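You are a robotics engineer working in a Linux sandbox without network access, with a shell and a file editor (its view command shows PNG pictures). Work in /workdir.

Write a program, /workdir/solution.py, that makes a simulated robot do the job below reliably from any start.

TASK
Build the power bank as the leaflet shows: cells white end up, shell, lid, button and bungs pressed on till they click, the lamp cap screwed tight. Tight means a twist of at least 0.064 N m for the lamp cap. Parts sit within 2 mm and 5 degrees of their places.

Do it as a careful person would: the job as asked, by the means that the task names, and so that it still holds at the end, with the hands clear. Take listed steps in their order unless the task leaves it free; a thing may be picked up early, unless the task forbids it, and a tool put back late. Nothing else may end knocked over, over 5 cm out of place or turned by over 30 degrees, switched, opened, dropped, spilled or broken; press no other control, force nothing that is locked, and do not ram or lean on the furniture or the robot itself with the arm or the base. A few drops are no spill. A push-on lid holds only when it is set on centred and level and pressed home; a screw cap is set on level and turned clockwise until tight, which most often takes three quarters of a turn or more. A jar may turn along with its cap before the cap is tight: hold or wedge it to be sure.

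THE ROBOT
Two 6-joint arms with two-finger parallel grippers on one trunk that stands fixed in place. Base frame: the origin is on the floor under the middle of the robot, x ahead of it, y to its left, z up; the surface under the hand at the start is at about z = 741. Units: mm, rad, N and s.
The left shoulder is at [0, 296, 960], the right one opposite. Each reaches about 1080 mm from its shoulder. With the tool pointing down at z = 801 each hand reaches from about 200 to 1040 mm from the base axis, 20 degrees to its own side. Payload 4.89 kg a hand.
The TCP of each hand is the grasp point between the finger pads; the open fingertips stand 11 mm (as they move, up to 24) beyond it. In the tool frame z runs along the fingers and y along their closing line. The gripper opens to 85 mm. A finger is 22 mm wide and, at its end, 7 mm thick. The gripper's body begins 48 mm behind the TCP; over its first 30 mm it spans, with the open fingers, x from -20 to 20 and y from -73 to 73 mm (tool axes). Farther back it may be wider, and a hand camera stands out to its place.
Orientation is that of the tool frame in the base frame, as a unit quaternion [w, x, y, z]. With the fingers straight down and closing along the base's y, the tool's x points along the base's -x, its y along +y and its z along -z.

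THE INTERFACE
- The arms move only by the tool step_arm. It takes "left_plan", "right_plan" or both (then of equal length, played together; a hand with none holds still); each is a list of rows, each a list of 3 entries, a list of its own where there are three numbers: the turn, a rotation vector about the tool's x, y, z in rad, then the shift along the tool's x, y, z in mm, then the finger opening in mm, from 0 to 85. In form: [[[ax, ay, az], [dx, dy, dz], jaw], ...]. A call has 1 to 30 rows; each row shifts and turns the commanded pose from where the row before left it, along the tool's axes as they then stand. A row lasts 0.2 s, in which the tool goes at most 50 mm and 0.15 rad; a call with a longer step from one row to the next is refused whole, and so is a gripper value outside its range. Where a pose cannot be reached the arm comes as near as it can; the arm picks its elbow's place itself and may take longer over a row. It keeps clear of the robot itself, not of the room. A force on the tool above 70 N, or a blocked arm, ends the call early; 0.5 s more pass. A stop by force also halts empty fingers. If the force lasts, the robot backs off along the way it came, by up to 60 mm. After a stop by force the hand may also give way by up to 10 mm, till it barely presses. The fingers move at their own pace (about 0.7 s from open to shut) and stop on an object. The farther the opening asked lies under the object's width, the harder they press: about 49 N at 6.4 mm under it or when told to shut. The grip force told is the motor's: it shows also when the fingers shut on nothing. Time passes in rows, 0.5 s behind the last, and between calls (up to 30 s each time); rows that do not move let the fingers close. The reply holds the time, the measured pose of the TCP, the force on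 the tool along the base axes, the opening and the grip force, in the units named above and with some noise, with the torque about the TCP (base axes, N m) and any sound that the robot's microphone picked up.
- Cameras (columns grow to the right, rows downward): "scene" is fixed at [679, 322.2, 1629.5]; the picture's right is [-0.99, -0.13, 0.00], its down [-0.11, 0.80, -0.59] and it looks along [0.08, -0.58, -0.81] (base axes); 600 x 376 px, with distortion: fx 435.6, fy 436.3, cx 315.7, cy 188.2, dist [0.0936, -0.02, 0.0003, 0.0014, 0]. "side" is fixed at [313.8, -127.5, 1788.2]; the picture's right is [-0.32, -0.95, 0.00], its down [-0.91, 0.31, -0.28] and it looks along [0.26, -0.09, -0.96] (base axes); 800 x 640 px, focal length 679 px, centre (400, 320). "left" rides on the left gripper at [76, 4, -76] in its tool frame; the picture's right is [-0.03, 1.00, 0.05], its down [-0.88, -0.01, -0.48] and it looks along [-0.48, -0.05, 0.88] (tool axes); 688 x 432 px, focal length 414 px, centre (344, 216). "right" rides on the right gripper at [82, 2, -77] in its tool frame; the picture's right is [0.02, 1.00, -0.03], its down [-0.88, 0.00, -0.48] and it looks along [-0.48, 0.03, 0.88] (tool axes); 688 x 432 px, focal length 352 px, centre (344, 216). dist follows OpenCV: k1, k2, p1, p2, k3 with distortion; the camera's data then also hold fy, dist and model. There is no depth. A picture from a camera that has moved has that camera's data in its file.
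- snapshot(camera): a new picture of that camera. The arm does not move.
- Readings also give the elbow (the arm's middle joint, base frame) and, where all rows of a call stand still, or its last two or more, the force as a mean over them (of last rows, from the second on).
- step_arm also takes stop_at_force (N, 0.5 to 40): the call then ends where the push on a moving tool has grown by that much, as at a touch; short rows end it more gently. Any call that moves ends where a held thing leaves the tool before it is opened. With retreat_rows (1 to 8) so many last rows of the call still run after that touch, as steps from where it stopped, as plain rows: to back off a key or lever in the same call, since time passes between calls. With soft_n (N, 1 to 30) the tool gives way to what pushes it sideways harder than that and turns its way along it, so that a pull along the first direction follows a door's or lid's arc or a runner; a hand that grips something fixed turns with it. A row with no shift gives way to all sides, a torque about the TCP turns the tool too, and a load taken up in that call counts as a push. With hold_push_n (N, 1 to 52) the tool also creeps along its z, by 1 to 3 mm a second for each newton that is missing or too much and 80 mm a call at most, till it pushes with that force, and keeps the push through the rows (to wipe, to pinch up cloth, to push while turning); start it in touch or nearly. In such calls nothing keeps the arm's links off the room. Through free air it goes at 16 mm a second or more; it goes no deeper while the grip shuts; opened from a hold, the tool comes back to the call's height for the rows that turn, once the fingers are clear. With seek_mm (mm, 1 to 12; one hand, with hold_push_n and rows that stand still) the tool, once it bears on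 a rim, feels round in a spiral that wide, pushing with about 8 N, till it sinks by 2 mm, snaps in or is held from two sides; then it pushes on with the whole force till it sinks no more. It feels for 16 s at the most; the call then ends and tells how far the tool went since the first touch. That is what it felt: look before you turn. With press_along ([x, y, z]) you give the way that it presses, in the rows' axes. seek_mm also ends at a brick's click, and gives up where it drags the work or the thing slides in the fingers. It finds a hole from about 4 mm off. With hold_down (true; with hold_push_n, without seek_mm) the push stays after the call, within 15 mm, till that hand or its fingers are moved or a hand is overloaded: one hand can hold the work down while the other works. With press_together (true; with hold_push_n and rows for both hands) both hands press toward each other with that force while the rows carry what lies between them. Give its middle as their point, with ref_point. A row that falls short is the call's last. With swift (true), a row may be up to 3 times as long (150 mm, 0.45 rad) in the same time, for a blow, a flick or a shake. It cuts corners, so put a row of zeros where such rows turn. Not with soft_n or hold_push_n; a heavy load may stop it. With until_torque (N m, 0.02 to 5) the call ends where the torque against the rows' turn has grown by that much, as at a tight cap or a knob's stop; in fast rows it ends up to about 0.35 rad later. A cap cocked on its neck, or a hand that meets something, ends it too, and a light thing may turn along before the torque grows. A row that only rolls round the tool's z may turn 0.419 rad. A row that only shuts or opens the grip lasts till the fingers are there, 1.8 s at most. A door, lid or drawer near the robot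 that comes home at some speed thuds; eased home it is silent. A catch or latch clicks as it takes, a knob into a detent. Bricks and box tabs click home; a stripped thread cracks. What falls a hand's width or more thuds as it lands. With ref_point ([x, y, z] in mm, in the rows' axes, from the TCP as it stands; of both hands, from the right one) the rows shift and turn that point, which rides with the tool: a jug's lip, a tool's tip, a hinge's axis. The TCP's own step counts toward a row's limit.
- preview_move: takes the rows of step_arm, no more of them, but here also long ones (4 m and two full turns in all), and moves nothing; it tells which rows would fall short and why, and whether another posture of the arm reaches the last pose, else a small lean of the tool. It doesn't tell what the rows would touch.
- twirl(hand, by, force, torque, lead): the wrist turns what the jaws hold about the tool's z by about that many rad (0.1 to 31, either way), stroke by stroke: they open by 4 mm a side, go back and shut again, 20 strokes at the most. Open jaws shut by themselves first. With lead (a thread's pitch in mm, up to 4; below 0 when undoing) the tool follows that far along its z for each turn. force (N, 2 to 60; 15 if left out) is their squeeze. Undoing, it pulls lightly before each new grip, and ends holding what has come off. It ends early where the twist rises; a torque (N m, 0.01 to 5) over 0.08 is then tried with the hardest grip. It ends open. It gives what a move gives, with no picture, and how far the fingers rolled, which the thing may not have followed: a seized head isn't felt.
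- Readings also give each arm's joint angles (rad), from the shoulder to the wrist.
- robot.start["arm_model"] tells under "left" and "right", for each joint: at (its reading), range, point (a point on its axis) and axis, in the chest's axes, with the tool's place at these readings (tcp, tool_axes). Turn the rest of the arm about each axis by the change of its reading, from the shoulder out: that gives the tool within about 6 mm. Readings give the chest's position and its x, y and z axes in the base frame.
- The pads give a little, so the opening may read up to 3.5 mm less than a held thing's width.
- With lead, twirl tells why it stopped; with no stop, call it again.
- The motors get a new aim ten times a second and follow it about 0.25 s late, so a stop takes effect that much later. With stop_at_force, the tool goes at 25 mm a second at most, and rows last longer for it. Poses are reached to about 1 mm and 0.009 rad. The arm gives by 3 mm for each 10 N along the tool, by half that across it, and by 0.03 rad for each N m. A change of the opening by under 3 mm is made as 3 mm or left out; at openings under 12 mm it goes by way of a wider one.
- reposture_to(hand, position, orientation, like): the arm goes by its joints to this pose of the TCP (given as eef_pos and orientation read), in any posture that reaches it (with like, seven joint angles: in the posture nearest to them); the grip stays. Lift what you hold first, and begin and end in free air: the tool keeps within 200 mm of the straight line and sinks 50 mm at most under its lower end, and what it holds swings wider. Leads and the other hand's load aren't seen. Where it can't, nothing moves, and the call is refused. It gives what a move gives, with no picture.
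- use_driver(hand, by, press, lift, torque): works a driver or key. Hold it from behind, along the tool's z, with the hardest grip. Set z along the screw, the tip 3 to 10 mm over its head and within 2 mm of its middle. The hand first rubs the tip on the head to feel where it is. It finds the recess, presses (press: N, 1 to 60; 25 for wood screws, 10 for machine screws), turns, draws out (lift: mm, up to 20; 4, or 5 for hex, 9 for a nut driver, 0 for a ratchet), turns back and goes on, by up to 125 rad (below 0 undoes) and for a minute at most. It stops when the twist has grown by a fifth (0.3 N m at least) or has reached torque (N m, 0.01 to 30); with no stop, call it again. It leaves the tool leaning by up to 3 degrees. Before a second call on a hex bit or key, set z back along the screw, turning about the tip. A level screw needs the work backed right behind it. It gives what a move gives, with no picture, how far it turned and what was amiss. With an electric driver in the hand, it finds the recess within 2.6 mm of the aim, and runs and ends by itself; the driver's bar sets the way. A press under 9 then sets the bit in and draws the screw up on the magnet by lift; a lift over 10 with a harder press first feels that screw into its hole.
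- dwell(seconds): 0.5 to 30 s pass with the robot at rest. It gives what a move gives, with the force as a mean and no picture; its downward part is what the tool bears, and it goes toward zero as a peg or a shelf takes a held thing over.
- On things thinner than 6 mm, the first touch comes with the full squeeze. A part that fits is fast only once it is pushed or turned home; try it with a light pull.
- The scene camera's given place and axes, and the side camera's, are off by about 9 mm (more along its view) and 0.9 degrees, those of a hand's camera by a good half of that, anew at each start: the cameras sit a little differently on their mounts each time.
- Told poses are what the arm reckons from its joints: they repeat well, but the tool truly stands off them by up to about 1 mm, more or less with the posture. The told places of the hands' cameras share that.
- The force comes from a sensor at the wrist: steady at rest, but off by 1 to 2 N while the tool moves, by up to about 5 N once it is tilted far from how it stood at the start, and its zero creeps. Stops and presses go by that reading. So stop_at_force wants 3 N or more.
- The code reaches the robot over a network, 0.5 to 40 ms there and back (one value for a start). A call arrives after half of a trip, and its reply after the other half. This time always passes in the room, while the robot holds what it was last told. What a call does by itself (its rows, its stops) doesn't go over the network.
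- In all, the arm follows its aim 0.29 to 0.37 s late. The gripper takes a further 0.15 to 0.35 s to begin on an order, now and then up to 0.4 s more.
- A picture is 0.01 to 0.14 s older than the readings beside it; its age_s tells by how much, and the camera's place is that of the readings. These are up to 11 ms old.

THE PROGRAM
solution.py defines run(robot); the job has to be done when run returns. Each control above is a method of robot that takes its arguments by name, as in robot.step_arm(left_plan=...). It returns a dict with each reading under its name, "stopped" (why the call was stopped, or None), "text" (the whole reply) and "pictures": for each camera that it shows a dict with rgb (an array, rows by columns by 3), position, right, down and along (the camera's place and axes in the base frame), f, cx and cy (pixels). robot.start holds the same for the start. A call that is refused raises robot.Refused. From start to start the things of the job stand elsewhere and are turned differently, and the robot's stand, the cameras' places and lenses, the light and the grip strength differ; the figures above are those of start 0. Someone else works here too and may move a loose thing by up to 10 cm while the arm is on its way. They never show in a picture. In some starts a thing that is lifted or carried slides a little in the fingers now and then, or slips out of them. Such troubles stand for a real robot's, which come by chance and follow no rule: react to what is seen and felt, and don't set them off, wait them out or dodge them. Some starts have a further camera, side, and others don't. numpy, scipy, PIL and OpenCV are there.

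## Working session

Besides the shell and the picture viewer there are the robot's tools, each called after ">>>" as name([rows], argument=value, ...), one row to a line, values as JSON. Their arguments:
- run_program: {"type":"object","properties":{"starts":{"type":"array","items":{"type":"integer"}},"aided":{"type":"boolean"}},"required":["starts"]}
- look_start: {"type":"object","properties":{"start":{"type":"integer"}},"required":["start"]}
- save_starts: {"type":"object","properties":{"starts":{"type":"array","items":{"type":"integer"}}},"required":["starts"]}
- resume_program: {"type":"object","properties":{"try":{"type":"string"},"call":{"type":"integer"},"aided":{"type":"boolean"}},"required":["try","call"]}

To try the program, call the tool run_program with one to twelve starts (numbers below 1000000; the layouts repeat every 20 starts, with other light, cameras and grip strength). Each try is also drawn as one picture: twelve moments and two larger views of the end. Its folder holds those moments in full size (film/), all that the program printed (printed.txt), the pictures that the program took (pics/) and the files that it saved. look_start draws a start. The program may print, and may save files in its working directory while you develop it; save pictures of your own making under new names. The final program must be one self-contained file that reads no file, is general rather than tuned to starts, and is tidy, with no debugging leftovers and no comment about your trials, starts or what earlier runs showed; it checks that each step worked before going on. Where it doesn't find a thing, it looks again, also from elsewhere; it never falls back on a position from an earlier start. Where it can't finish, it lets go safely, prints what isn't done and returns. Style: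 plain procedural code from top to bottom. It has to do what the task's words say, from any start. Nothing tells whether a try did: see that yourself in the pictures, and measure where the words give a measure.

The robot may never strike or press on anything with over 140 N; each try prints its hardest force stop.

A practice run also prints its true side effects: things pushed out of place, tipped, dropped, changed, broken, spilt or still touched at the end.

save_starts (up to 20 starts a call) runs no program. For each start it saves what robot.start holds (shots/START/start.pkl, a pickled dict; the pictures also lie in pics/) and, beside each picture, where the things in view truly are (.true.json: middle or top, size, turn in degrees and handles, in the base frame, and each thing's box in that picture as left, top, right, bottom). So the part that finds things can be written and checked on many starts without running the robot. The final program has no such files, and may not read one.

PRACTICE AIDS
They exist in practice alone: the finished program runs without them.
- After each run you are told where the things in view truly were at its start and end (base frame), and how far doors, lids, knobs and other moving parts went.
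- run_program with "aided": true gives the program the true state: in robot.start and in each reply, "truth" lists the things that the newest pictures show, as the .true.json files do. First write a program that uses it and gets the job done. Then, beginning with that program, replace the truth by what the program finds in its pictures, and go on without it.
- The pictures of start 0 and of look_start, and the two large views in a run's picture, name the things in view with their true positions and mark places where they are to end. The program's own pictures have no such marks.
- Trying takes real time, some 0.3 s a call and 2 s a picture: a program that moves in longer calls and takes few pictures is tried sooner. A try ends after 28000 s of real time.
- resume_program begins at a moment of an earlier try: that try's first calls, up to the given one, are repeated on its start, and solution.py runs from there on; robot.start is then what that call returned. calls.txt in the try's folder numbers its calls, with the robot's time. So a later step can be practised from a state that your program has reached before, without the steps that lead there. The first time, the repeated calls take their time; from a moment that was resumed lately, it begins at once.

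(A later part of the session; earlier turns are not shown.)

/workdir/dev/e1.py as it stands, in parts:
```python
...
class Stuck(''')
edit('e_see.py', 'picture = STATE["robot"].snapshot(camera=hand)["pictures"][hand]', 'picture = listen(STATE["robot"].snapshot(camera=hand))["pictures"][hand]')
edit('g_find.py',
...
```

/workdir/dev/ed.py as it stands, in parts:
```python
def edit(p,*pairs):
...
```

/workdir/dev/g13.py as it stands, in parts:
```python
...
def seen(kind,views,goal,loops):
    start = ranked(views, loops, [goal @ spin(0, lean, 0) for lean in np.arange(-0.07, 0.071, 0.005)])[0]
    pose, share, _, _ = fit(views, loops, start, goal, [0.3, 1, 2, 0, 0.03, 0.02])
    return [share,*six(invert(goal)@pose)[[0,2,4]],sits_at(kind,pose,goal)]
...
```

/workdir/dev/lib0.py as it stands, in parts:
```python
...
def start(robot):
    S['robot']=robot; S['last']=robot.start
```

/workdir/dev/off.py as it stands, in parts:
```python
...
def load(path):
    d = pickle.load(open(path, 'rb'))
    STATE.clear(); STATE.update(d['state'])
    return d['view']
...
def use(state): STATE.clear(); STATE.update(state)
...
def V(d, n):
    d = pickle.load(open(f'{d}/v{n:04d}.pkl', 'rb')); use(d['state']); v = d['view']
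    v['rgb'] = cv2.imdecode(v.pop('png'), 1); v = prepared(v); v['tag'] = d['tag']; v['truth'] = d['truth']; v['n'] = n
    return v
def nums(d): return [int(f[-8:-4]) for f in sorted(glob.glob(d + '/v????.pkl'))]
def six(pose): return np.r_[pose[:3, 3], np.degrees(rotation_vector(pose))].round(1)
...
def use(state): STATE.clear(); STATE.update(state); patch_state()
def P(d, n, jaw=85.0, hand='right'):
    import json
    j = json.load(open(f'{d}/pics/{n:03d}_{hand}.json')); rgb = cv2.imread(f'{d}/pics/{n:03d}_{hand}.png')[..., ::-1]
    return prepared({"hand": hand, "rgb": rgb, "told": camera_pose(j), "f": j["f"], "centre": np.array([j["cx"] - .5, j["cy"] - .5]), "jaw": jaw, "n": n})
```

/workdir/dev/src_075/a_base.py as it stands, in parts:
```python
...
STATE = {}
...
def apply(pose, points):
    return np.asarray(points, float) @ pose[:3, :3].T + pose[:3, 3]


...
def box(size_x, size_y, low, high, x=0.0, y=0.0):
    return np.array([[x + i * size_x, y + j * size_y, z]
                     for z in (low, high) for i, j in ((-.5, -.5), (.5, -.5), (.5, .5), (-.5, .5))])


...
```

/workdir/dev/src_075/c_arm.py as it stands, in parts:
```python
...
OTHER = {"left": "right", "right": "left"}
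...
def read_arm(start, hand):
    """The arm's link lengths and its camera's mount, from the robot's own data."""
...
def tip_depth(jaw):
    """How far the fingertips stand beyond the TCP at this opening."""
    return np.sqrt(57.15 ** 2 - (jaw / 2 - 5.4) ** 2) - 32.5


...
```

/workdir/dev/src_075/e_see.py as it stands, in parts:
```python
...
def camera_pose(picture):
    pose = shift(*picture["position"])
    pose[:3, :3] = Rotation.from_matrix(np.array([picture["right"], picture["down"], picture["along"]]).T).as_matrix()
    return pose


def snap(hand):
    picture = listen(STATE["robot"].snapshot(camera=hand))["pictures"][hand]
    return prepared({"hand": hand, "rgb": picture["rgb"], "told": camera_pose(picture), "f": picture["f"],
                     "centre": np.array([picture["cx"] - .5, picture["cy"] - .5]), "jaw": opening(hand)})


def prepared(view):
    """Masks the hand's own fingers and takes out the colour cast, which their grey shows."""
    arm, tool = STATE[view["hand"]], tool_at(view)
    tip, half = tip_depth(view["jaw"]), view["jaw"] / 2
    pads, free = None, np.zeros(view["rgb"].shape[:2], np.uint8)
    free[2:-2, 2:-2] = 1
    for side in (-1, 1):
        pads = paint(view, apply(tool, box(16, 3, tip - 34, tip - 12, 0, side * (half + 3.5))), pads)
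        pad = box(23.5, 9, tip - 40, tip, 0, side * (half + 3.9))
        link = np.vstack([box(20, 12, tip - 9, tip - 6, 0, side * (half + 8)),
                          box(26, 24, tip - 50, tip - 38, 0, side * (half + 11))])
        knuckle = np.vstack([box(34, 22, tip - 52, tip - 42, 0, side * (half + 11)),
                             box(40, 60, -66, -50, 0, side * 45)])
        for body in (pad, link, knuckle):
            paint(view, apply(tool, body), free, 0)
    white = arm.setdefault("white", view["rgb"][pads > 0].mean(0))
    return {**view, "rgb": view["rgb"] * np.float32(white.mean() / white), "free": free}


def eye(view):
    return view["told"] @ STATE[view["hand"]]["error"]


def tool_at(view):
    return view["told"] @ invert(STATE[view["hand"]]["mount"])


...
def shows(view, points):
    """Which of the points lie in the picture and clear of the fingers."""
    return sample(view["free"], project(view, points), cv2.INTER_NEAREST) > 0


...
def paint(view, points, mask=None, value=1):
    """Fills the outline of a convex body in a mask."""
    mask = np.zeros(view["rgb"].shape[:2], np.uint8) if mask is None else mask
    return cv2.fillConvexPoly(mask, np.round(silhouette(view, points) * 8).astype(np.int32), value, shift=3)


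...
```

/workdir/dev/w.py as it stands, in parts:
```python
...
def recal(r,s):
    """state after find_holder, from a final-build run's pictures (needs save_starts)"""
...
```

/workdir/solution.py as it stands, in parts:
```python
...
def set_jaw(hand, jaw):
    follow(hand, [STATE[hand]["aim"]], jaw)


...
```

```bash
cd /workdir/dev; cat src/f_setup.py; grep -n "def P" -A8 off.py; grep -n "def read_arm" -A16 src/c_arm.py; ls ../shots | tr '\n' ' '
```

```text
# ---------------------------------------------------------------- getting to know the bench

def heading_to(hand, point):
    out = point - STATE[hand]["base"]
    return np.arctan2(out[1], out[0])


def look_at(hand, target, yaw, tilt, distance, aside=0.0, low=False):
    """A picture of the target from that far and as near that side as reach and room allow, or None."""
    arm = STATE[hand]
    options = [(turn, lean) for turn in np.arange(-5, 6) * 0.25 for lean in np.arange(9) * 0.12]
    for turn, lean in sorted(options, key=lambda option: np.hypot(0.4 * option[0], option[1])):
        pose = spin(0, 0, yaw + turn) @ spin(0, tilt - lean, 0) @ DOWN
        pose[:3, 3] = target - apply(pose @ arm["mount"] @ arm["error"], [aside, -0.08 * distance, distance])
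        pose = raised(pose, 85.0, np.array([[0, 0, 30, 20.0]]) if low else None)
        if room_gap(hand, pose, 85.0) > 12:
            travel(hand, pose, 85)
            return snap(hand)
    return None


def holder_in(view, z):
    """The holder's pose and scale as they seem on a level, or None."""
    grey = channel(view, "grey")
    deck = np.array([[x, y, HOLDER_TOP] for x in (47, 60) for y in (-12, 0, 12)]
                    + [[x, 0, HOLDER_TOP] for x in (-42, -17, 8)])
    found = []
    for pose, size, count in grids(spots(view, z, 6, 1), (0.78, 1.25))[:12]:
        for place in (pose, pose @ spin(0, 0, np.pi)):
            place = place @ shift(-CELLS_X * size, 0, 0)
            points = apply(place, deck * size)
            brightness = sample(grey, project(view, points)).mean() / np.median(grey)
            if brightness < 0.6 and shows(view, points).all():
                found.append((brightness - 0.15 * count, place, size))
    return min(found, key=lambda item: item[0])[1:] if found else None


def set_bench(holder):
    """Takes the table's height and the bench's direction from the holder in its jig."""
    STATE["table"] = holder[2, 3] - 2.3 - 10 * STATE["scale"]
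    STATE["bench"] = upright([*holder[:2, 3], STATE["table"]], yaw_of(holder) + (np.pi if holder[1, 0] > 0 else 0))
    STATE["leaflet"] = STATE["bench"] @ EASEL, (-320, 0, -150), (320, 330, 0)
    STATE["next leaflet"] = STATE["bench"] @ EASEL, (-1100, 0, -150), (-490, 330, 0)
    STATE["things"] = [{"kind": "holder", "pose": holder, "fitted": True}]


def calibrate(hand):
    """Finds the error of the hand's camera from pictures of the holder from several sides.

    Returns the holder's pose as this arm reckons it and the kit's scale.
    """
    take_turn(hand)
    arm, pose = STATE[hand], STATE["things"][0]["pose"]
    marks = np.array([[x + CELLS_X, y, 0] for x, y in CELL_GRID])
    middle = apply(pose, marks.mean(0))
    sights = []
    for yaw, tilt, distance, aside in ((1.45, 0.5, 225, 0), (1.2, 0.0, 225, 0), (0, 0.1, 330, -110), (0, 0.1, 230, 70),
                                       (-1.2, 0.0, 225, 0), (-1.45, 0.5, 225, 0)):
        view = look_at(hand, middle, heading_to(hand, middle) + yaw, tilt, distance, aside)
        found = view and holder_in(view, pose[2, 3])
        if found:
            sights.append((view, apply(found[0], marks * found[1])))
    sights = [(view, points) for view, points in sights
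              if length(points - np.median([other for _, other in sights], axis=0)).max() < 19]
    if len(sights) < 4:
        raise Trouble(f"the {hand} camera saw the holder too seldom")
    spread = np.array([20, 20, 20, 0.1, 0.1, 5, 5, 5, 0.01, 0.01, 0.01])

    def unpack(x):
        x = x * spread
        return (upright(middle + x[:3], x[3]) @ shift(*-middle) @ pose, STATE["scale"] + x[4],
                arm["error"] @ shift(*x[5:8]) @ spin(*x[8:]))

    def misses(x):
        place, size, error = unpack(x)
        return np.concatenate([(project(view, apply(place, marks * size), view["told"] @ error)
                                - project(view, points)).ravel() for view, points in sights] + [2 * x])

    scale = STATE["scale"]
    pose, STATE["scale"], arm["error"] = unpack(least_squares(misses, np.zeros(11), loss="soft_l1").x)
    pose, share, size, off = fit([view for view, _ in sights], PARTS["holder"]["loops"], pose, upright(middle, 0),
                                 [5, 5, 5, 0, 0, 0.05, 0.05, 5, 5, 5, 0.02, 0.02, 0.02], (5, 3, 2, 1.5))
    arm["error"], STATE["scale"] = arm["error"] @ off if share > 0.6 else np.eye(4), scale
    if share <= 0.6:
        raise Trouble(f"the {hand} camera's pictures of the holder do not agree")
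    return pose, size


def find_holder():
    """Finds the holder, and with it the kit's scale, the bench and the right camera's error."""
    for x, y, yaw in ((740, -170, 0), (660, -280, 0), (760, -20, 0.3), (560, -150, 0), (850, -250, 0), (600, -400, 0)):
        view = look_at("right", np.array([x, y, STATE["table"]]), yaw, 0.2, 470)
        found = view and holder_in(view, STATE["table"] + 12)
        if found:
            set_bench(found[0])
            try:
                pose, STATE["scale"] = calibrate("right")
                STATE["right"]["reckoning"] = np.eye(4)
                return set_bench(pose)
            except SETBACKS as trouble:
                print(trouble)
    raise Stuck("the cell holder was not found")


def enlist_left():
    """Finds how the left arm's reckoning differs from the right one's. Without that it stays idle."""
    try:
        pose, _ = calibrate("left")
        STATE["left"]["reckoning"] = shift(*(pose - STATE["things"][0]["pose"])[:3, 3])
        note("left", six(invert(STATE["things"][0]["pose"]) @ pose))
    except SETBACKS as trouble:
        print(trouble)


75:def P(d, n, jaw=85.0, hand='right'):
76-    import json
77-    j = json.load(open(f'{d}/pics/{n:03d}_{hand}.json')); rgb = cv2.imread(f'{d}/pics/{n:03d}_{hand}.png')[..., ::-1]
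78-    return prepared({"hand": hand, "rgb": rgb, "told": camera_pose(j), "f": j["f"], "centre": np.array([j["cx"] - .5, j["cy"] - .5]), "jaw": jaw, "n": n})
20:def read_arm(start, hand):
21-    """The arm's link lengths and its camera's mount, from the robot's own data."""
22-    model = start["arm_model"][hand]
23-    chest = told_pose(start, hand)[:3, 3] - model["tcp"]
24-    points = np.array(model["point"]) + chest
25-    across, link = np.array(model["axis"][1]), np.array(model["axis"][5])
26-    tool = shift(*(np.array(model["tcp"]) + chest))
27-    tool[:3, :3] = np.array(model["tool_axes"]).T
28-
29-    def span(i, j):
30-        return length(np.cross(points[j] - points[i], across))
31-
32-    return {"base": points[0], "upper": span(1, 3), "fore": span(3, 4),
33-            "offset": (points[5] - points[0]) @ across, "link": abs((points[6] - points[5]) @ link),
34-            "hand": (tool[:3, 3] - points[5]) @ tool[:3, 2], "aim": tool, "sent": tool, "trim": np.eye(4), "jaw": 85.0,
35-            "mount": invert(tool) @ camera_pose(start["pictures"][hand]), "error": np.eye(4),
36-            "load": None, "trail": [], "shy": 0}
0 1 10 11 12 13 14 15 16 17 18 19 2 20 21 248 280 3 4 41 5 6 7 8 9 
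```

```bash
cd /workdir/dev; cat > g32.py <<'E'
exec(open('w.py').read())
def padmask(view,a,b,jaw):
    tool=tool_at(view); tip,half=tip_depth(jaw),jaw/2; pads=None
    for side in (-1,1): pads=paint(view,apply(tool,box(16,3,tip-a,tip-b,0,side*(half+3.5))),pads)
    return pads>0
rows=[]; seen=set()
for f in glob.glob('/workdir/shots/*/start.pkl'):
    st=pickle.load(open(f,'rb')); STATE.clear()
    for h in OTHER:
        STATE[h]=read_arm(st,h); p=st['pictures'][h]
        v={"hand":h,"rgb":p['rgb'],"told":camera_pose(p),"f":p['f'],"centre":np.array([p['cx']-.5,p['cy']-.5])}
        rows.append((padmask(v,34,12,85).sum(),padmask(v,34,12,50).sum(),padmask(v,34,12,20).sum(),f.split('/')[3],h,round(p['f'])))
for d in sorted(glob.glob('/workdir/runs/0[2-7]*')):
    s=d.split('start')[1]; ns=nums(d)
    if s in seen or not ns: continue
    try: p=pickle.load(open(f'{d}/v{ns[0]:04d}.pkl','rb')); use(p['state']); v=p['view']; v['rgb']=cv2.imdecode(v['png'],1)
    except Exception as e: continue
    seen.add(s); STATE[v['hand']]['error']=np.eye(4)
    rows.append((padmask(v,34,12,85).sum(),padmask(v,34,12,50).sum(),padmask(v,34,12,20).sum(),s,v['hand'],round(v['f'])))
rows.sort(); print(len(rows)); [print(*r) for r in rows[:12]]; print(*rows[len(rows)//2])
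E
python3 g32.py
```

```text
151
1379 3073 2663 9 left 421
1499 3271 2775 44 right 417
2131 3996 3289 280 right 438
2268 3523 2835 11 left 408
2456 3922 3160 111 right 418
2533 4380 3516 246 right 435
2587 4147 3333 229 right 434
2658 4223 3394 19 right 421
3018 4215 3411 171 right 427
3032 4082 3149 92 right 376
3146 4590 3582 200 right 427
3438 4100 3133 223 right 360
7036 4268 2939 193 right 361
```

```bash
cd /workdir/dev; cat > g33.py <<'E'
exec(open('w.py').read())
def pw(view):
    tool=tool_at(view); jaw=view['jaw']; tip,half=tip_depth(jaw),jaw/2; pads=None
    for side in (-1,1): pads=paint(view,apply(tool,box(16,3,tip-34,tip-12,0,side*(half+3.5))),pads)
    if not (pads>0).any(): return 0,np.zeros(2)
    w=view['rgb'][pads>0].mean(0); return int((pads>0).sum()),(w/w[1])[[0,2]]
for d in sorted(glob.glob('/workdir/runs/063*')):
    ns=nums(d); out=[]
    got=set()
    for n in ns[6:110]:
        p=pickle.load(open(f'{d}/v{n:04d}.pkl','rb')); v=p['view']
        k=int(v['jaw']>70)+int(v['jaw']>47)
        if v['hand']!='right' or k in got or p['state']['right']['load']: continue
        got.add(k); v=V(d,n); out.append((round(v['jaw']),pw(v)[1]))
        if len(got)==3: break
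    w=STATE['right']['white']; print(d[-3:],(w/w[1])[[0,2]],*[f'{a}:{b}' for a,b in sorted(out,key=lambda o:o[0])])
d=recal(77,280); w=STATE['right']['white']; print(280,(w/w[1])[[0,2]],w,six(STATE['right']['error']))
print(pw(P(d,23)),pw(P(d,73,18*STATE['scale']+9)))
v=P(d,23)
for j in (70,60,50,40): print(j,pw({**v,'jaw':j})[0])
E
python3 g33.py 2>&1 | grep -v -i "warn\|ret = \|white = "
```

```text
227 [0.98 0.97] 26:[1. 1.] 51:[0.97 1.03] 85:[0.97 1.03]
228 [1.01 1.02] 26:[1. 1.] 58:[0.98 1.01] 85:[0.99 1.02]
229 [1.03 0.99] 27:[1.   1.03] 54:[1.01 1.03] 85:[0.96 1.03]
230 [0.98 0.9 ] 28:[1.   1.06] 55:[0.96 1.04] 85:[0.98 1.03]
231 [1.07 1.  ] 27:[1.01 0.99] 55:[0.97 1.03] 85:[1.   1.02]
232 [0.98 0.99] 26:[1. 1.] 52:[0.98 1.01] 85:[0.99 1.02]
233 [1.05 0.92] 24:[1.   0.99] 65:[1.01 1.  ] 85:[0.98 1.02]
234 [0.99 0.96] 27:[1.   1.01] 54:[0.98 1.03] 85:[0.98 1.03]
235 [1.02 0.94] 28:[1.01 1.02] 62:[1. 1.] 85:[1.   1.04]
236 [1.11 1.01] 27:[1.01 0.99] 61:[0.99 0.99] 85:[0.99 1.02]
237 [1.09 1.02] 25:[0.99 1.01] 51:[0.98 1.02] 85:[0.97 1.03]
238 [1.   0.96] 27:[1.02 1.  ] 55:[1.04 0.98] 85:[0.99 1.02]
280 [0.9  1.01] [54.53 60.92 61.55] [ 2.4 -4.7 11.9 -0.1  0.3  0. ]
(0, array([0., 0.])) (1540, array([1.02, 1.01], dtype=float32))
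70 385
60 846
50 1226
40 1443
```

```bash
cd /workdir/dev; grep -n "def channel" -A14 src/e_see.py; grep -n "def paint(" -A8 src/e_see.py; python3 - <<'E'
from ed import edit
edit('e_see.py','''takes out the colour cast, which their grey shows."""
    arm, tool = STATE[view["hand"]], tool_at(view)''','''takes out the colour cast."""
    white, tool = STATE[view["hand"]]["white"], tool_at(view)''',
'''    pads, free = None, np.zeros(view["rgb"].shape[:2], np.uint8)''','''    free = np.zeros(view["rgb"].shape[:2], np.uint8)''',
'''        pads = paint(view, apply(tool, box(16, 3, tip - 34, tip - 12, 0, side * (half + 3.5))), pads)
''','',
'''    white = arm.setdefault("white", view["rgb"][pads > 0].mean(0))
''','')
edit('c_arm.py','''"load": None, "trail": [], "shy": 0}''','''"white": np.ones(3), "load": None, "trail": [], "shy": 0}''')
edit('f_setup.py','''def calibrate(hand):''','''def find_cast(hand):
    """Takes the camera's colour cast from the grey of the fingers, which come into view as they shut."""
    set_jaw(hand, 45)
    view = snap(hand)
    tip, half = tip_depth(view["jaw"]), view["jaw"] / 2 + 3.5
    pads = sum(paint(view, apply(tool_at(view), box(16, 3, tip - 34, tip - 10, 0, y))) for y in (-half, half))
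    if pads.sum() > 100:
        STATE[hand]["white"] *= view["rgb"][pads > 0].mean(0)


def calibrate(hand):''','''pictures of the holder do not agree")
''','''pictures of the holder do not agree")
    find_cast(hand)
''')
E
python3 final.py; cp ../solution.py sol_078.py; cat > g34.py <<'E'
exec(open('g31.py').read().split("D={")[0])
D={272:([716,-48,778],[719,-66,783],[706,4,810],[706,4,817],[709,-12,786],[709,-12,827],[701,27,838],[710,-16,835],-79),
273:([788,-43,795],[792,-61,801],[776,14,832],[775,14,840],[780,-4,805],[780,-4,851],[769,40,863],[781,-9,860],-77),
274:([659,-313,792],[655,-328,797],[670,-259,825],[669,-259,832],[666,-276,800],[666,-276,842],[674,-236,853],[665,-281,851],-101.6),
275:([768,-57,788],[771,-74,794],[757,-3,823],[756,-3,830],[760,-20,797],[760,-20,841],[751,22,852],[761,-25,850],-78),
276:([772,-103,779],[775,-121,784],[764,-47,812],[763,-48,819],[766,-64,788],[766,-64,830],[760,-23,841],[767,-69,838],-81),
277:([633,-291,779],[629,-311,784],[641,-242,810],[641,-242,817],[638,-257,787],[638,-257,827],[644,-219,837],[637,-262,835],-99.7),
278:([721,-308,792],[718,-323,798],[732,-252,827],[731,-251,834],[729,-269,801],[729,-269,845],[737,-227,856],[728,-274,853],-101),
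279:([679,-368,785],[675,-385,791],[692,-313,821],[691,-314,828],[688,-330,795],[688,-330,839],[698,-288,851],[687,-335,848],-103),
280:([702,-323,781],[700,-339,786],[711,-273,813],[711,-274,819],[708,-290,790],[708,-290,829],[714,-251,839],[707,-294,837],-99.2),
281:([745,-328,792],[742,-344,798],[756,-267,829],[755,-268,837],[753,-286,802],[753,-286,848],[760,-242,860],[752,-292,857],-100),
282:([746,-135,782],[749,-152,787],[737,-83,815],[736,-83,822],[740,-100,791],[740,-100,832],[733,-60,843],[741,-105,841],-80.4),
283:([761,-208,778],[762,-229,783],[759,-156,811],[758,-156,817],[760,-173,787],[760,-173,827],[759,-133,838],[760,-178,836],-88.3)}
exec("nom="+open('g31.py').read().split("\nnom=")[1])
E
python3 g34.py
```

```text
72:def channel(view, name):
73-    if name not in view:
74-        view[name] = cv2.GaussianBlur(view["rgb"] @ np.float32(CHANNELS[name]), (0, 0), 0.7)
75-    return view[name]
76-
77-
78-def silhouette(view, points):
79-    return cv2.convexHull(np.clip(project(view, points), -5000, 5000).astype(np.float32))
80-
81-
82-def paint(view, points, mask=None, value=1):
83-    """Fills the outline of a convex body in a mask."""
84-    mask = np.zeros(view["rgb"].shape[:2], np.uint8) if mask is None else mask
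85-    return cv2.fillConvexPoly(mask, np.round(silhouette(view, points) * 8).astype(np.int32), value, shift=3)
86-
82:def paint(view, points, mask=None, value=1):
83-    """Fills the outline of a convex body in a mask."""
84-    mask = np.zeros(view["rgb"].shape[:2], np.uint8) if mask is None else mask
85-    return cv2.fillConvexPoly(mask, np.round(silhouette(view, points) * 8).astype(np.int32), value, shift=3)
86-
87-
88-def painted(view, colour):
89-    """The mask of the pixels that have this colour."""
90-    if "paints" not in view:
unused top: {'run'}
2121 lines
divider board spacer plate shell lid cap button
272 0.954 [0.6 1.5 0.5 0.2 0.1 0.1 0.9 0.5] [0.3 1.4]
273 1.077 [1.4 2.3 0.6 0.6 0.3 0.3 0.6 0.1] [-1.2 -2.1]
274 0.985 [1.  2.1 0.8 0.6 0.1 0.2 0.7 0.6] [ 0.1 -2.1]
275 1.026 [1.4 2.7 0.6 0.5 0.2 0.2 0.2 0.5] [-1.3 -2.6]
276 0.987 [1.8 2.2 0.9 1.  0.6 0.4 0.6 0.2] [1.7 2.2]
277 0.929 [1.7 2.3 0.8 0.5 0.5 0.6 0.6 0.5] [-1.4  2.2]
278 1.02 [1.  2.2 0.3 1.3 0.3 0.5 0.3 0.5] [ 1.  -2.1]
279 1.032 [0.9 1.7 0.3 1.4 0.4 0.4 0.7 0.3] [-0.6 -1.7]
280 0.925 [1.4 1.8 1.  0.7 0.7 0.4 0.3 0.4] [-1.2 -1.8]
281 1.075 [1.6 1.5 1.  0.8 0.5 0.5 0.7 0.9] [ 1.6 -1.5]
282 0.974 [1.5 1.8 0.6 1.1 0.4 0.4 0.5 0.8] [-1.5 -1.7]
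283 0.955 [1.2 2.7 0.5 1.4 0.5 0.6 0.6 0.8] [-1.2  2.6]
```

```bash
cd /workdir; python3 -c "
import json
j=json.load(open('shots/280/pics/000_side.true.json'))
print(type(j), list(j)[:5] if isinstance(j,dict) else len(j))
L=j['things'] if isinstance(j,dict) and 'things' in j else j
for t in L:
    if 'cell' != t['name'][-4:]: print(t)
" | cut -c1-330; cat dev/lean.py; diff dev/src_049/j_build.py dev/src_050/j_build.py
```

```text
<class 'dict'> ['time_s', 'things']
{'name': 'fibre divider', 'centre': [855.0, -117.0, 774.0], 'size': [1.0, 39.0, 57.0], 'yaw': -82.0, 'tilt': 2, 'foot_top_z': [745.0, 802.0], 'box': [241, 377, 272, 422]}
{'name': 'charging board', 'centre': [860.0, -157.0, 779.0], 'size': [7.0, 39.0, 68.0], 'yaw': -82.0, 'tilt': 2, 'foot_top_z': [745.0, 813.0], 'box': [263, 358, 294, 411]}
{'name': 'cell spacer', 'centre': [939.0, 24.0, 749.0], 'size': [93.0, 45.0, 15.0], 'yaw': -150.0, 'tilt': 0, 'foot_top_z': [741.0, 756.0], 'box': [54, 434, 156, 463]}
{'name': 'contact plate', 'centre': [805.0, -255.0, 757.0], 'size': [85.0, 37.0, 9.0], 'yaw': -111.0, 'tilt': 0, 'foot_top_z': [752.0, 761.0], 'box': [332, 385, 407, 408]}
{'name': 'case shell', 'centre': [773.0, -500.0, 767.0], 'size': [130.0, 51.0, 74.0], 'yaw': -93.0, 'tilt': 90, 'foot_top_z': [741.0, 792.0], 'box': [450, 311, 547, 376]}
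{'name': 'case lid', 'centre': [671.0, -510.0, 749.0], 'size': [130.0, 51.0, 16.0], 'yaw': -80.0, 'tilt': 0, 'foot_top_z': [741.0, 757.0], 'box': [534, 349, 599, 389]}
{'name': 'lamp cap', 'centre': [674.0, -616.0, 748.0], 'size': [26.0, 26.0, 14.0], 'yaw': -78.0, 'tilt': 0, 'foot_top_z': [741.0, 755.0], 'box': [591, 342, 609, 355]}
{'name': 'button cap', 'centre': [666.0, -659.0, 746.0], 'size': [14.0, 14.0, 9.0], 'yaw': -118.0, 'tilt': 0, 'foot_top_z': [741.0, 751.0], 'box': [613, 339, 623, 348]}
# lean.py RUN [kind]: signed tilt of the board over time
exec(open('/workdir/dev/w.py').read())
kind=(sys.argv[2:] or ['board'])[0]
for d in sorted(glob.glob(f'/workdir/runs/{int(sys.argv[1]):03d}_*')):
    out=[];last=None
    for n in nums(d):
        p=pickle.load(open(f'{d}/v{n:04d}.pkl','rb'))
        if not p['truth'] or not p['state']['things']: continue
        use(p['state']); s=STATE['scale']
        nf=sum(t['fitted'] for t in STATE['things'])-1
        if nf<(9 if kind=='board' else 8): continue
        H=fitted('holder')[0]['pose']
        for t in p['truth']:
            if NAMES.get(t['name'])==kind:
                x=apply(invert(H),t['centre'])[0]-(56 if kind=='board' else 38)*s
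                key=(t['tilt'],np.sign(x)*(t['tilt']>1),abs(x)<6)
                if key!=last: out.append(f"[{nf}{p['tag'].split('/')[0 if 'close' not in p['tag'] else 1][:7]}] {t['tilt']}d {x:.1f}"); last=key
    print(d[-3:],*out)
24,48d23
< def straighten(hand, pose):
<     """Tips the board, which leans in its slot, just past upright with the side of the fingers."""
<     foot, scale = upright(pose[:3, 3], yaw_of(pose)), STATE["scale"]
<     side = np.sign(pose[:3, 2] @ foot[:3, 0])
<     clear, pushed = (foot @ shift(side * (11 + 3.5 * scale + gap), 0, 69 * scale + tip_depth(17)) @ DOWN for gap in (9, -1.2))
<     if room_gap(hand, clear, 17) > 5:
<         travel(hand, backed(clear, 30), 17)
<         if not settle(hand, clear):
<             glide(hand, pushed, 0.8, stop_at_force=4)
<             glide(hand, clear, 2)
<         glide(hand, backed(clear, 30), 9)
< 
< 
< def leave_seated(hand, kind, goal):
<     """Lets go of a part that needs no fastening, and sees that it stands as it should."""
<     let_go(hand)
<     pose = inspect(hand, kind, goal)
<     for _ in range(3):
<         if kind == "board" and pose is not None and tilt_of(pose) > 0.045:
<             straighten(hand, pose)
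<             pose = inspect(hand, kind, goal)
<     if pose is None:
<         lose(kind, goal, "is not seen in its place")
< 
< 
93,108d67
< def wind(hand, hold):
<     """Runs the cap down its thread till it resists. Slow strokes that begin across the case do not jolt the board."""
<     arm = STATE[hand]
<     for _ in range(10):
<         turns = np.arange(0.03, min(2.62, ROLL_LIMIT - roll_of(hand, arm["aim"])), 0.03)
<         resists = follow(hand, [arm["aim"] @ upright([0, 0, PITCH * turn / (2 * np.pi)], turn) for turn in turns],
<                          until_torque=0.75 * TWIST)
<         set_jaw(hand, jaw_for(hold))
<         note("wind", STATE["reply"]["time_s"], resists, STATE["sounds"])
<         if resists:
<             return
<         across = [upright(arm["aim"][:3, 3], yaw_of(STATE["bench"]) + yaw) @ DOWN for yaw in BOTH_WAYS]
<         settle(hand, min(across, key=lambda pose: abs(roll_of(hand, pose) + 1.3)))
<         set_jaw(hand, hold["width"] * STATE["scale"] - 4)
< 
< 
111c70
<     command(hand, "twirl", hand=hand, by=angle, force=25, torque=TWIST, lead=float(np.sign(angle) * PITCH))
---
>     command(hand, "twirl", hand=hand, by=angle, force=25, torque=TWIST, lead=float(PITCH * np.sign(angle)))
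120,121c79
<     pose = home = goal @ shift(0, 0, -THREAD * STATE["scale"])
<     wind(hand, load["hold"])
---
>     pose, home = goal, goal @ shift(0, 0, -THREAD * STATE["scale"])
188c146,148
<         leave_seated(hand, kind, goal)
---
>         let_go(hand)
>         if inspect(hand, kind, goal) is None:
>             lose(kind, goal, "is not seen in its place")
```

View /workdir/start0/pics/000_side.png

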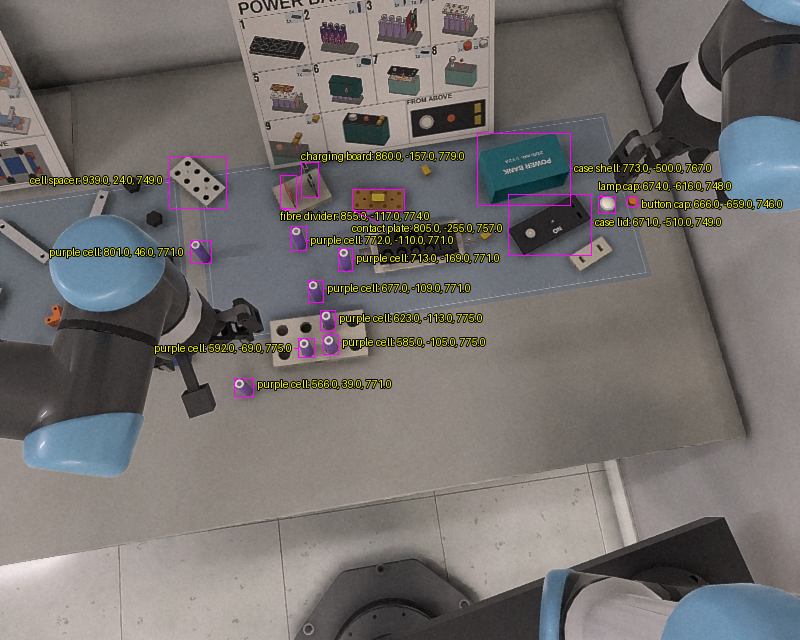

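```bash
cd /workdir/dev; for r in 47 49 63; do echo run $r; python3 lean.py $r | cut -c1-330; done
```

```text
run 47
162 [9take_ai] 2d -194.8 [9look_in] 2d 1.7 [9inspect] 4d -1.1 [9inspect] 1d 0.9 [12look_in] 4d 2.7
164 [9take_ai] 2d -217.8 [9look_in] 2d 0.1 [9inspect] 4d 1.1 [9inspect] 1d -1.9 [13inspect] 2d -1.9 [15inspect] 4d -1.9
165 [9take_ai] 2d -203.8 [9look_in] 2d -1.1 [9inspect] 1d -0.2 [15inspect] 4d -1.4
166 [9take_ai] 2d -222.6 [9look_in] 2d 1.7 [9inspect] 4d 1.9 [9inspect] 1d -1.0 [12inspect] 2d -1.0 [15inspect] 4d -2.2
167 [9take_ai] 2d -207.5 [9look_in] 2d -1.1 [9inspect] 4d 1.9 [9inspect] 1d -0.3 [15inspect] 4d -1.1
169 [9take_ai] 2d -219.1 [9look_in] 2d -0.5 [9inspect] 1d 0.4 [15inspect] 4d -0.5
170 [9take_ai] 2d -195.6 [9look_in] 2d 0.3 [9inspect] 4d -2.8 [9inspect] 1d 0.3 [15inspect] 0d -0.7
171 [9take_ai] 2d -233.1 [9look_in] 2d 0.6 [15inspect] 4d 3.6 [16inspect] 4d -1.4
run 49
180 [9take_ai] 2d -207.8 [9look_in] 1d -0.0 [12inspect] 2d -1.0 [15inspect] 4d -1.2
181 [9take_ai] 2d -191.0 [9look_in] 2d 0.3 [9inspect] 4d -3.0 [9inspect] 1d 0.1 [14inspect] 4d -3.0
183 [9take_ai] 2d -216.3 [9look_in] 2d 0.9 [9inspect] 1d -1.1 [15inspect] 4d 2.9
187 [9take_ai] 2d -208.5 [9look_at] 78d -142.9 [9look_in] 97d -142.0 [9look_at] 91d -141.0 [9look_in] 87d -286.3 [9look_at] 91d -286.3 [9look_in] 1d 0.7 [9look_in] 2d 2.9 [9look_in] 1d 2.9 [9inspect] 2d 0.9 [12inspect] 4d 0.7
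188 [9take_ai] 2d -215.3 [9look_in] 2d 0.9 [9inspect] 4d -3.1 [9inspect] 1d -0.1 [14inspect] 2d -0.1 [15inspect] 4d 0.9
191 [9take_ai] 2d -234.3 [9look_in] 2d -2.4 [9inspect] 4d -2.5 [9inspect] 2d 0.6 [15inspect] 4d 2.5
193 [9take_ai] 2d -228.6 [9look_in] 2d 0.8 [9inspect] 4d -2.1 [9inspect] 1d 1.0 [15inspect] 4d 3.0
197
run 63
227 [9take_ai] 2d -207.5 [9look_in] 2d -2.0 [9inspect] 4d -2.0
228 [9take_ai] 2d -214.2 [9look_in] 2d 2.0 [9inspect] 4d 2.0
229 [9take_ai] 2d -220.7 [9look_in] 2d -1.2 [9inspect] 4d -2.2
230 [9take_ai] 91d -116.2 [9look_in] 90d -91.3 [9look_at] 91d -91.4 [9look_in] 89d -92.7 [9look_at] 91d -90.8 [9look_in] 90d -163.4 [9look_at] 91d -162.5 [9look_in] 90d -190.1 [9look_at] 91d -189.2 [9look_in] 90d -110.3 [9look_at] 91d -109.4 [9look_in] 90d -109.3 [9look_at] 91d -109.4 [9look_in] 89d -177.6 [9look_at] 91d -178.6
231 [9take_ai] 2d -234.3 [9look_in] 2d -1.6 [9inspect] 1d 0.4 [15inspect] 0d 0.4 [16inspect] 4d -1.7
232 [9take_ai] 2d -175.4 [9look_in] 2d -1.6 [9inspect] 4d 1.7 [15inspect] 4d -2.6
233 [9take_ai] 2d -229.7 [9look_in] 2d 0.7 [9inspect] 4d -3.4
234 [9take_ai] 2d -145.8 [9look_in] 2d -0.5 [9inspect] 4d 1.5
235 [9take_ai] 2d -190.5 [9look_in] 2d 0.7 [9inspect] 4d 1.9
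236 [9take_ai] 3d -148.7 [9look_in] 3d 2.1 [9inspect] 4d 2.1
237 [9take_ai] 2d -144.8 [9look_in] 2d 1.8 [9inspect] 4d 2.4
238 [9take_ai] 2d -203.0 [9look_in] 2d 1.6 [9inspect] 1d -0.5 [15inspect] 4d -1.5
```

```bash
cd /workdir/dev; cmp sol_078.py ../solution.py
```

```text
(no output)
```

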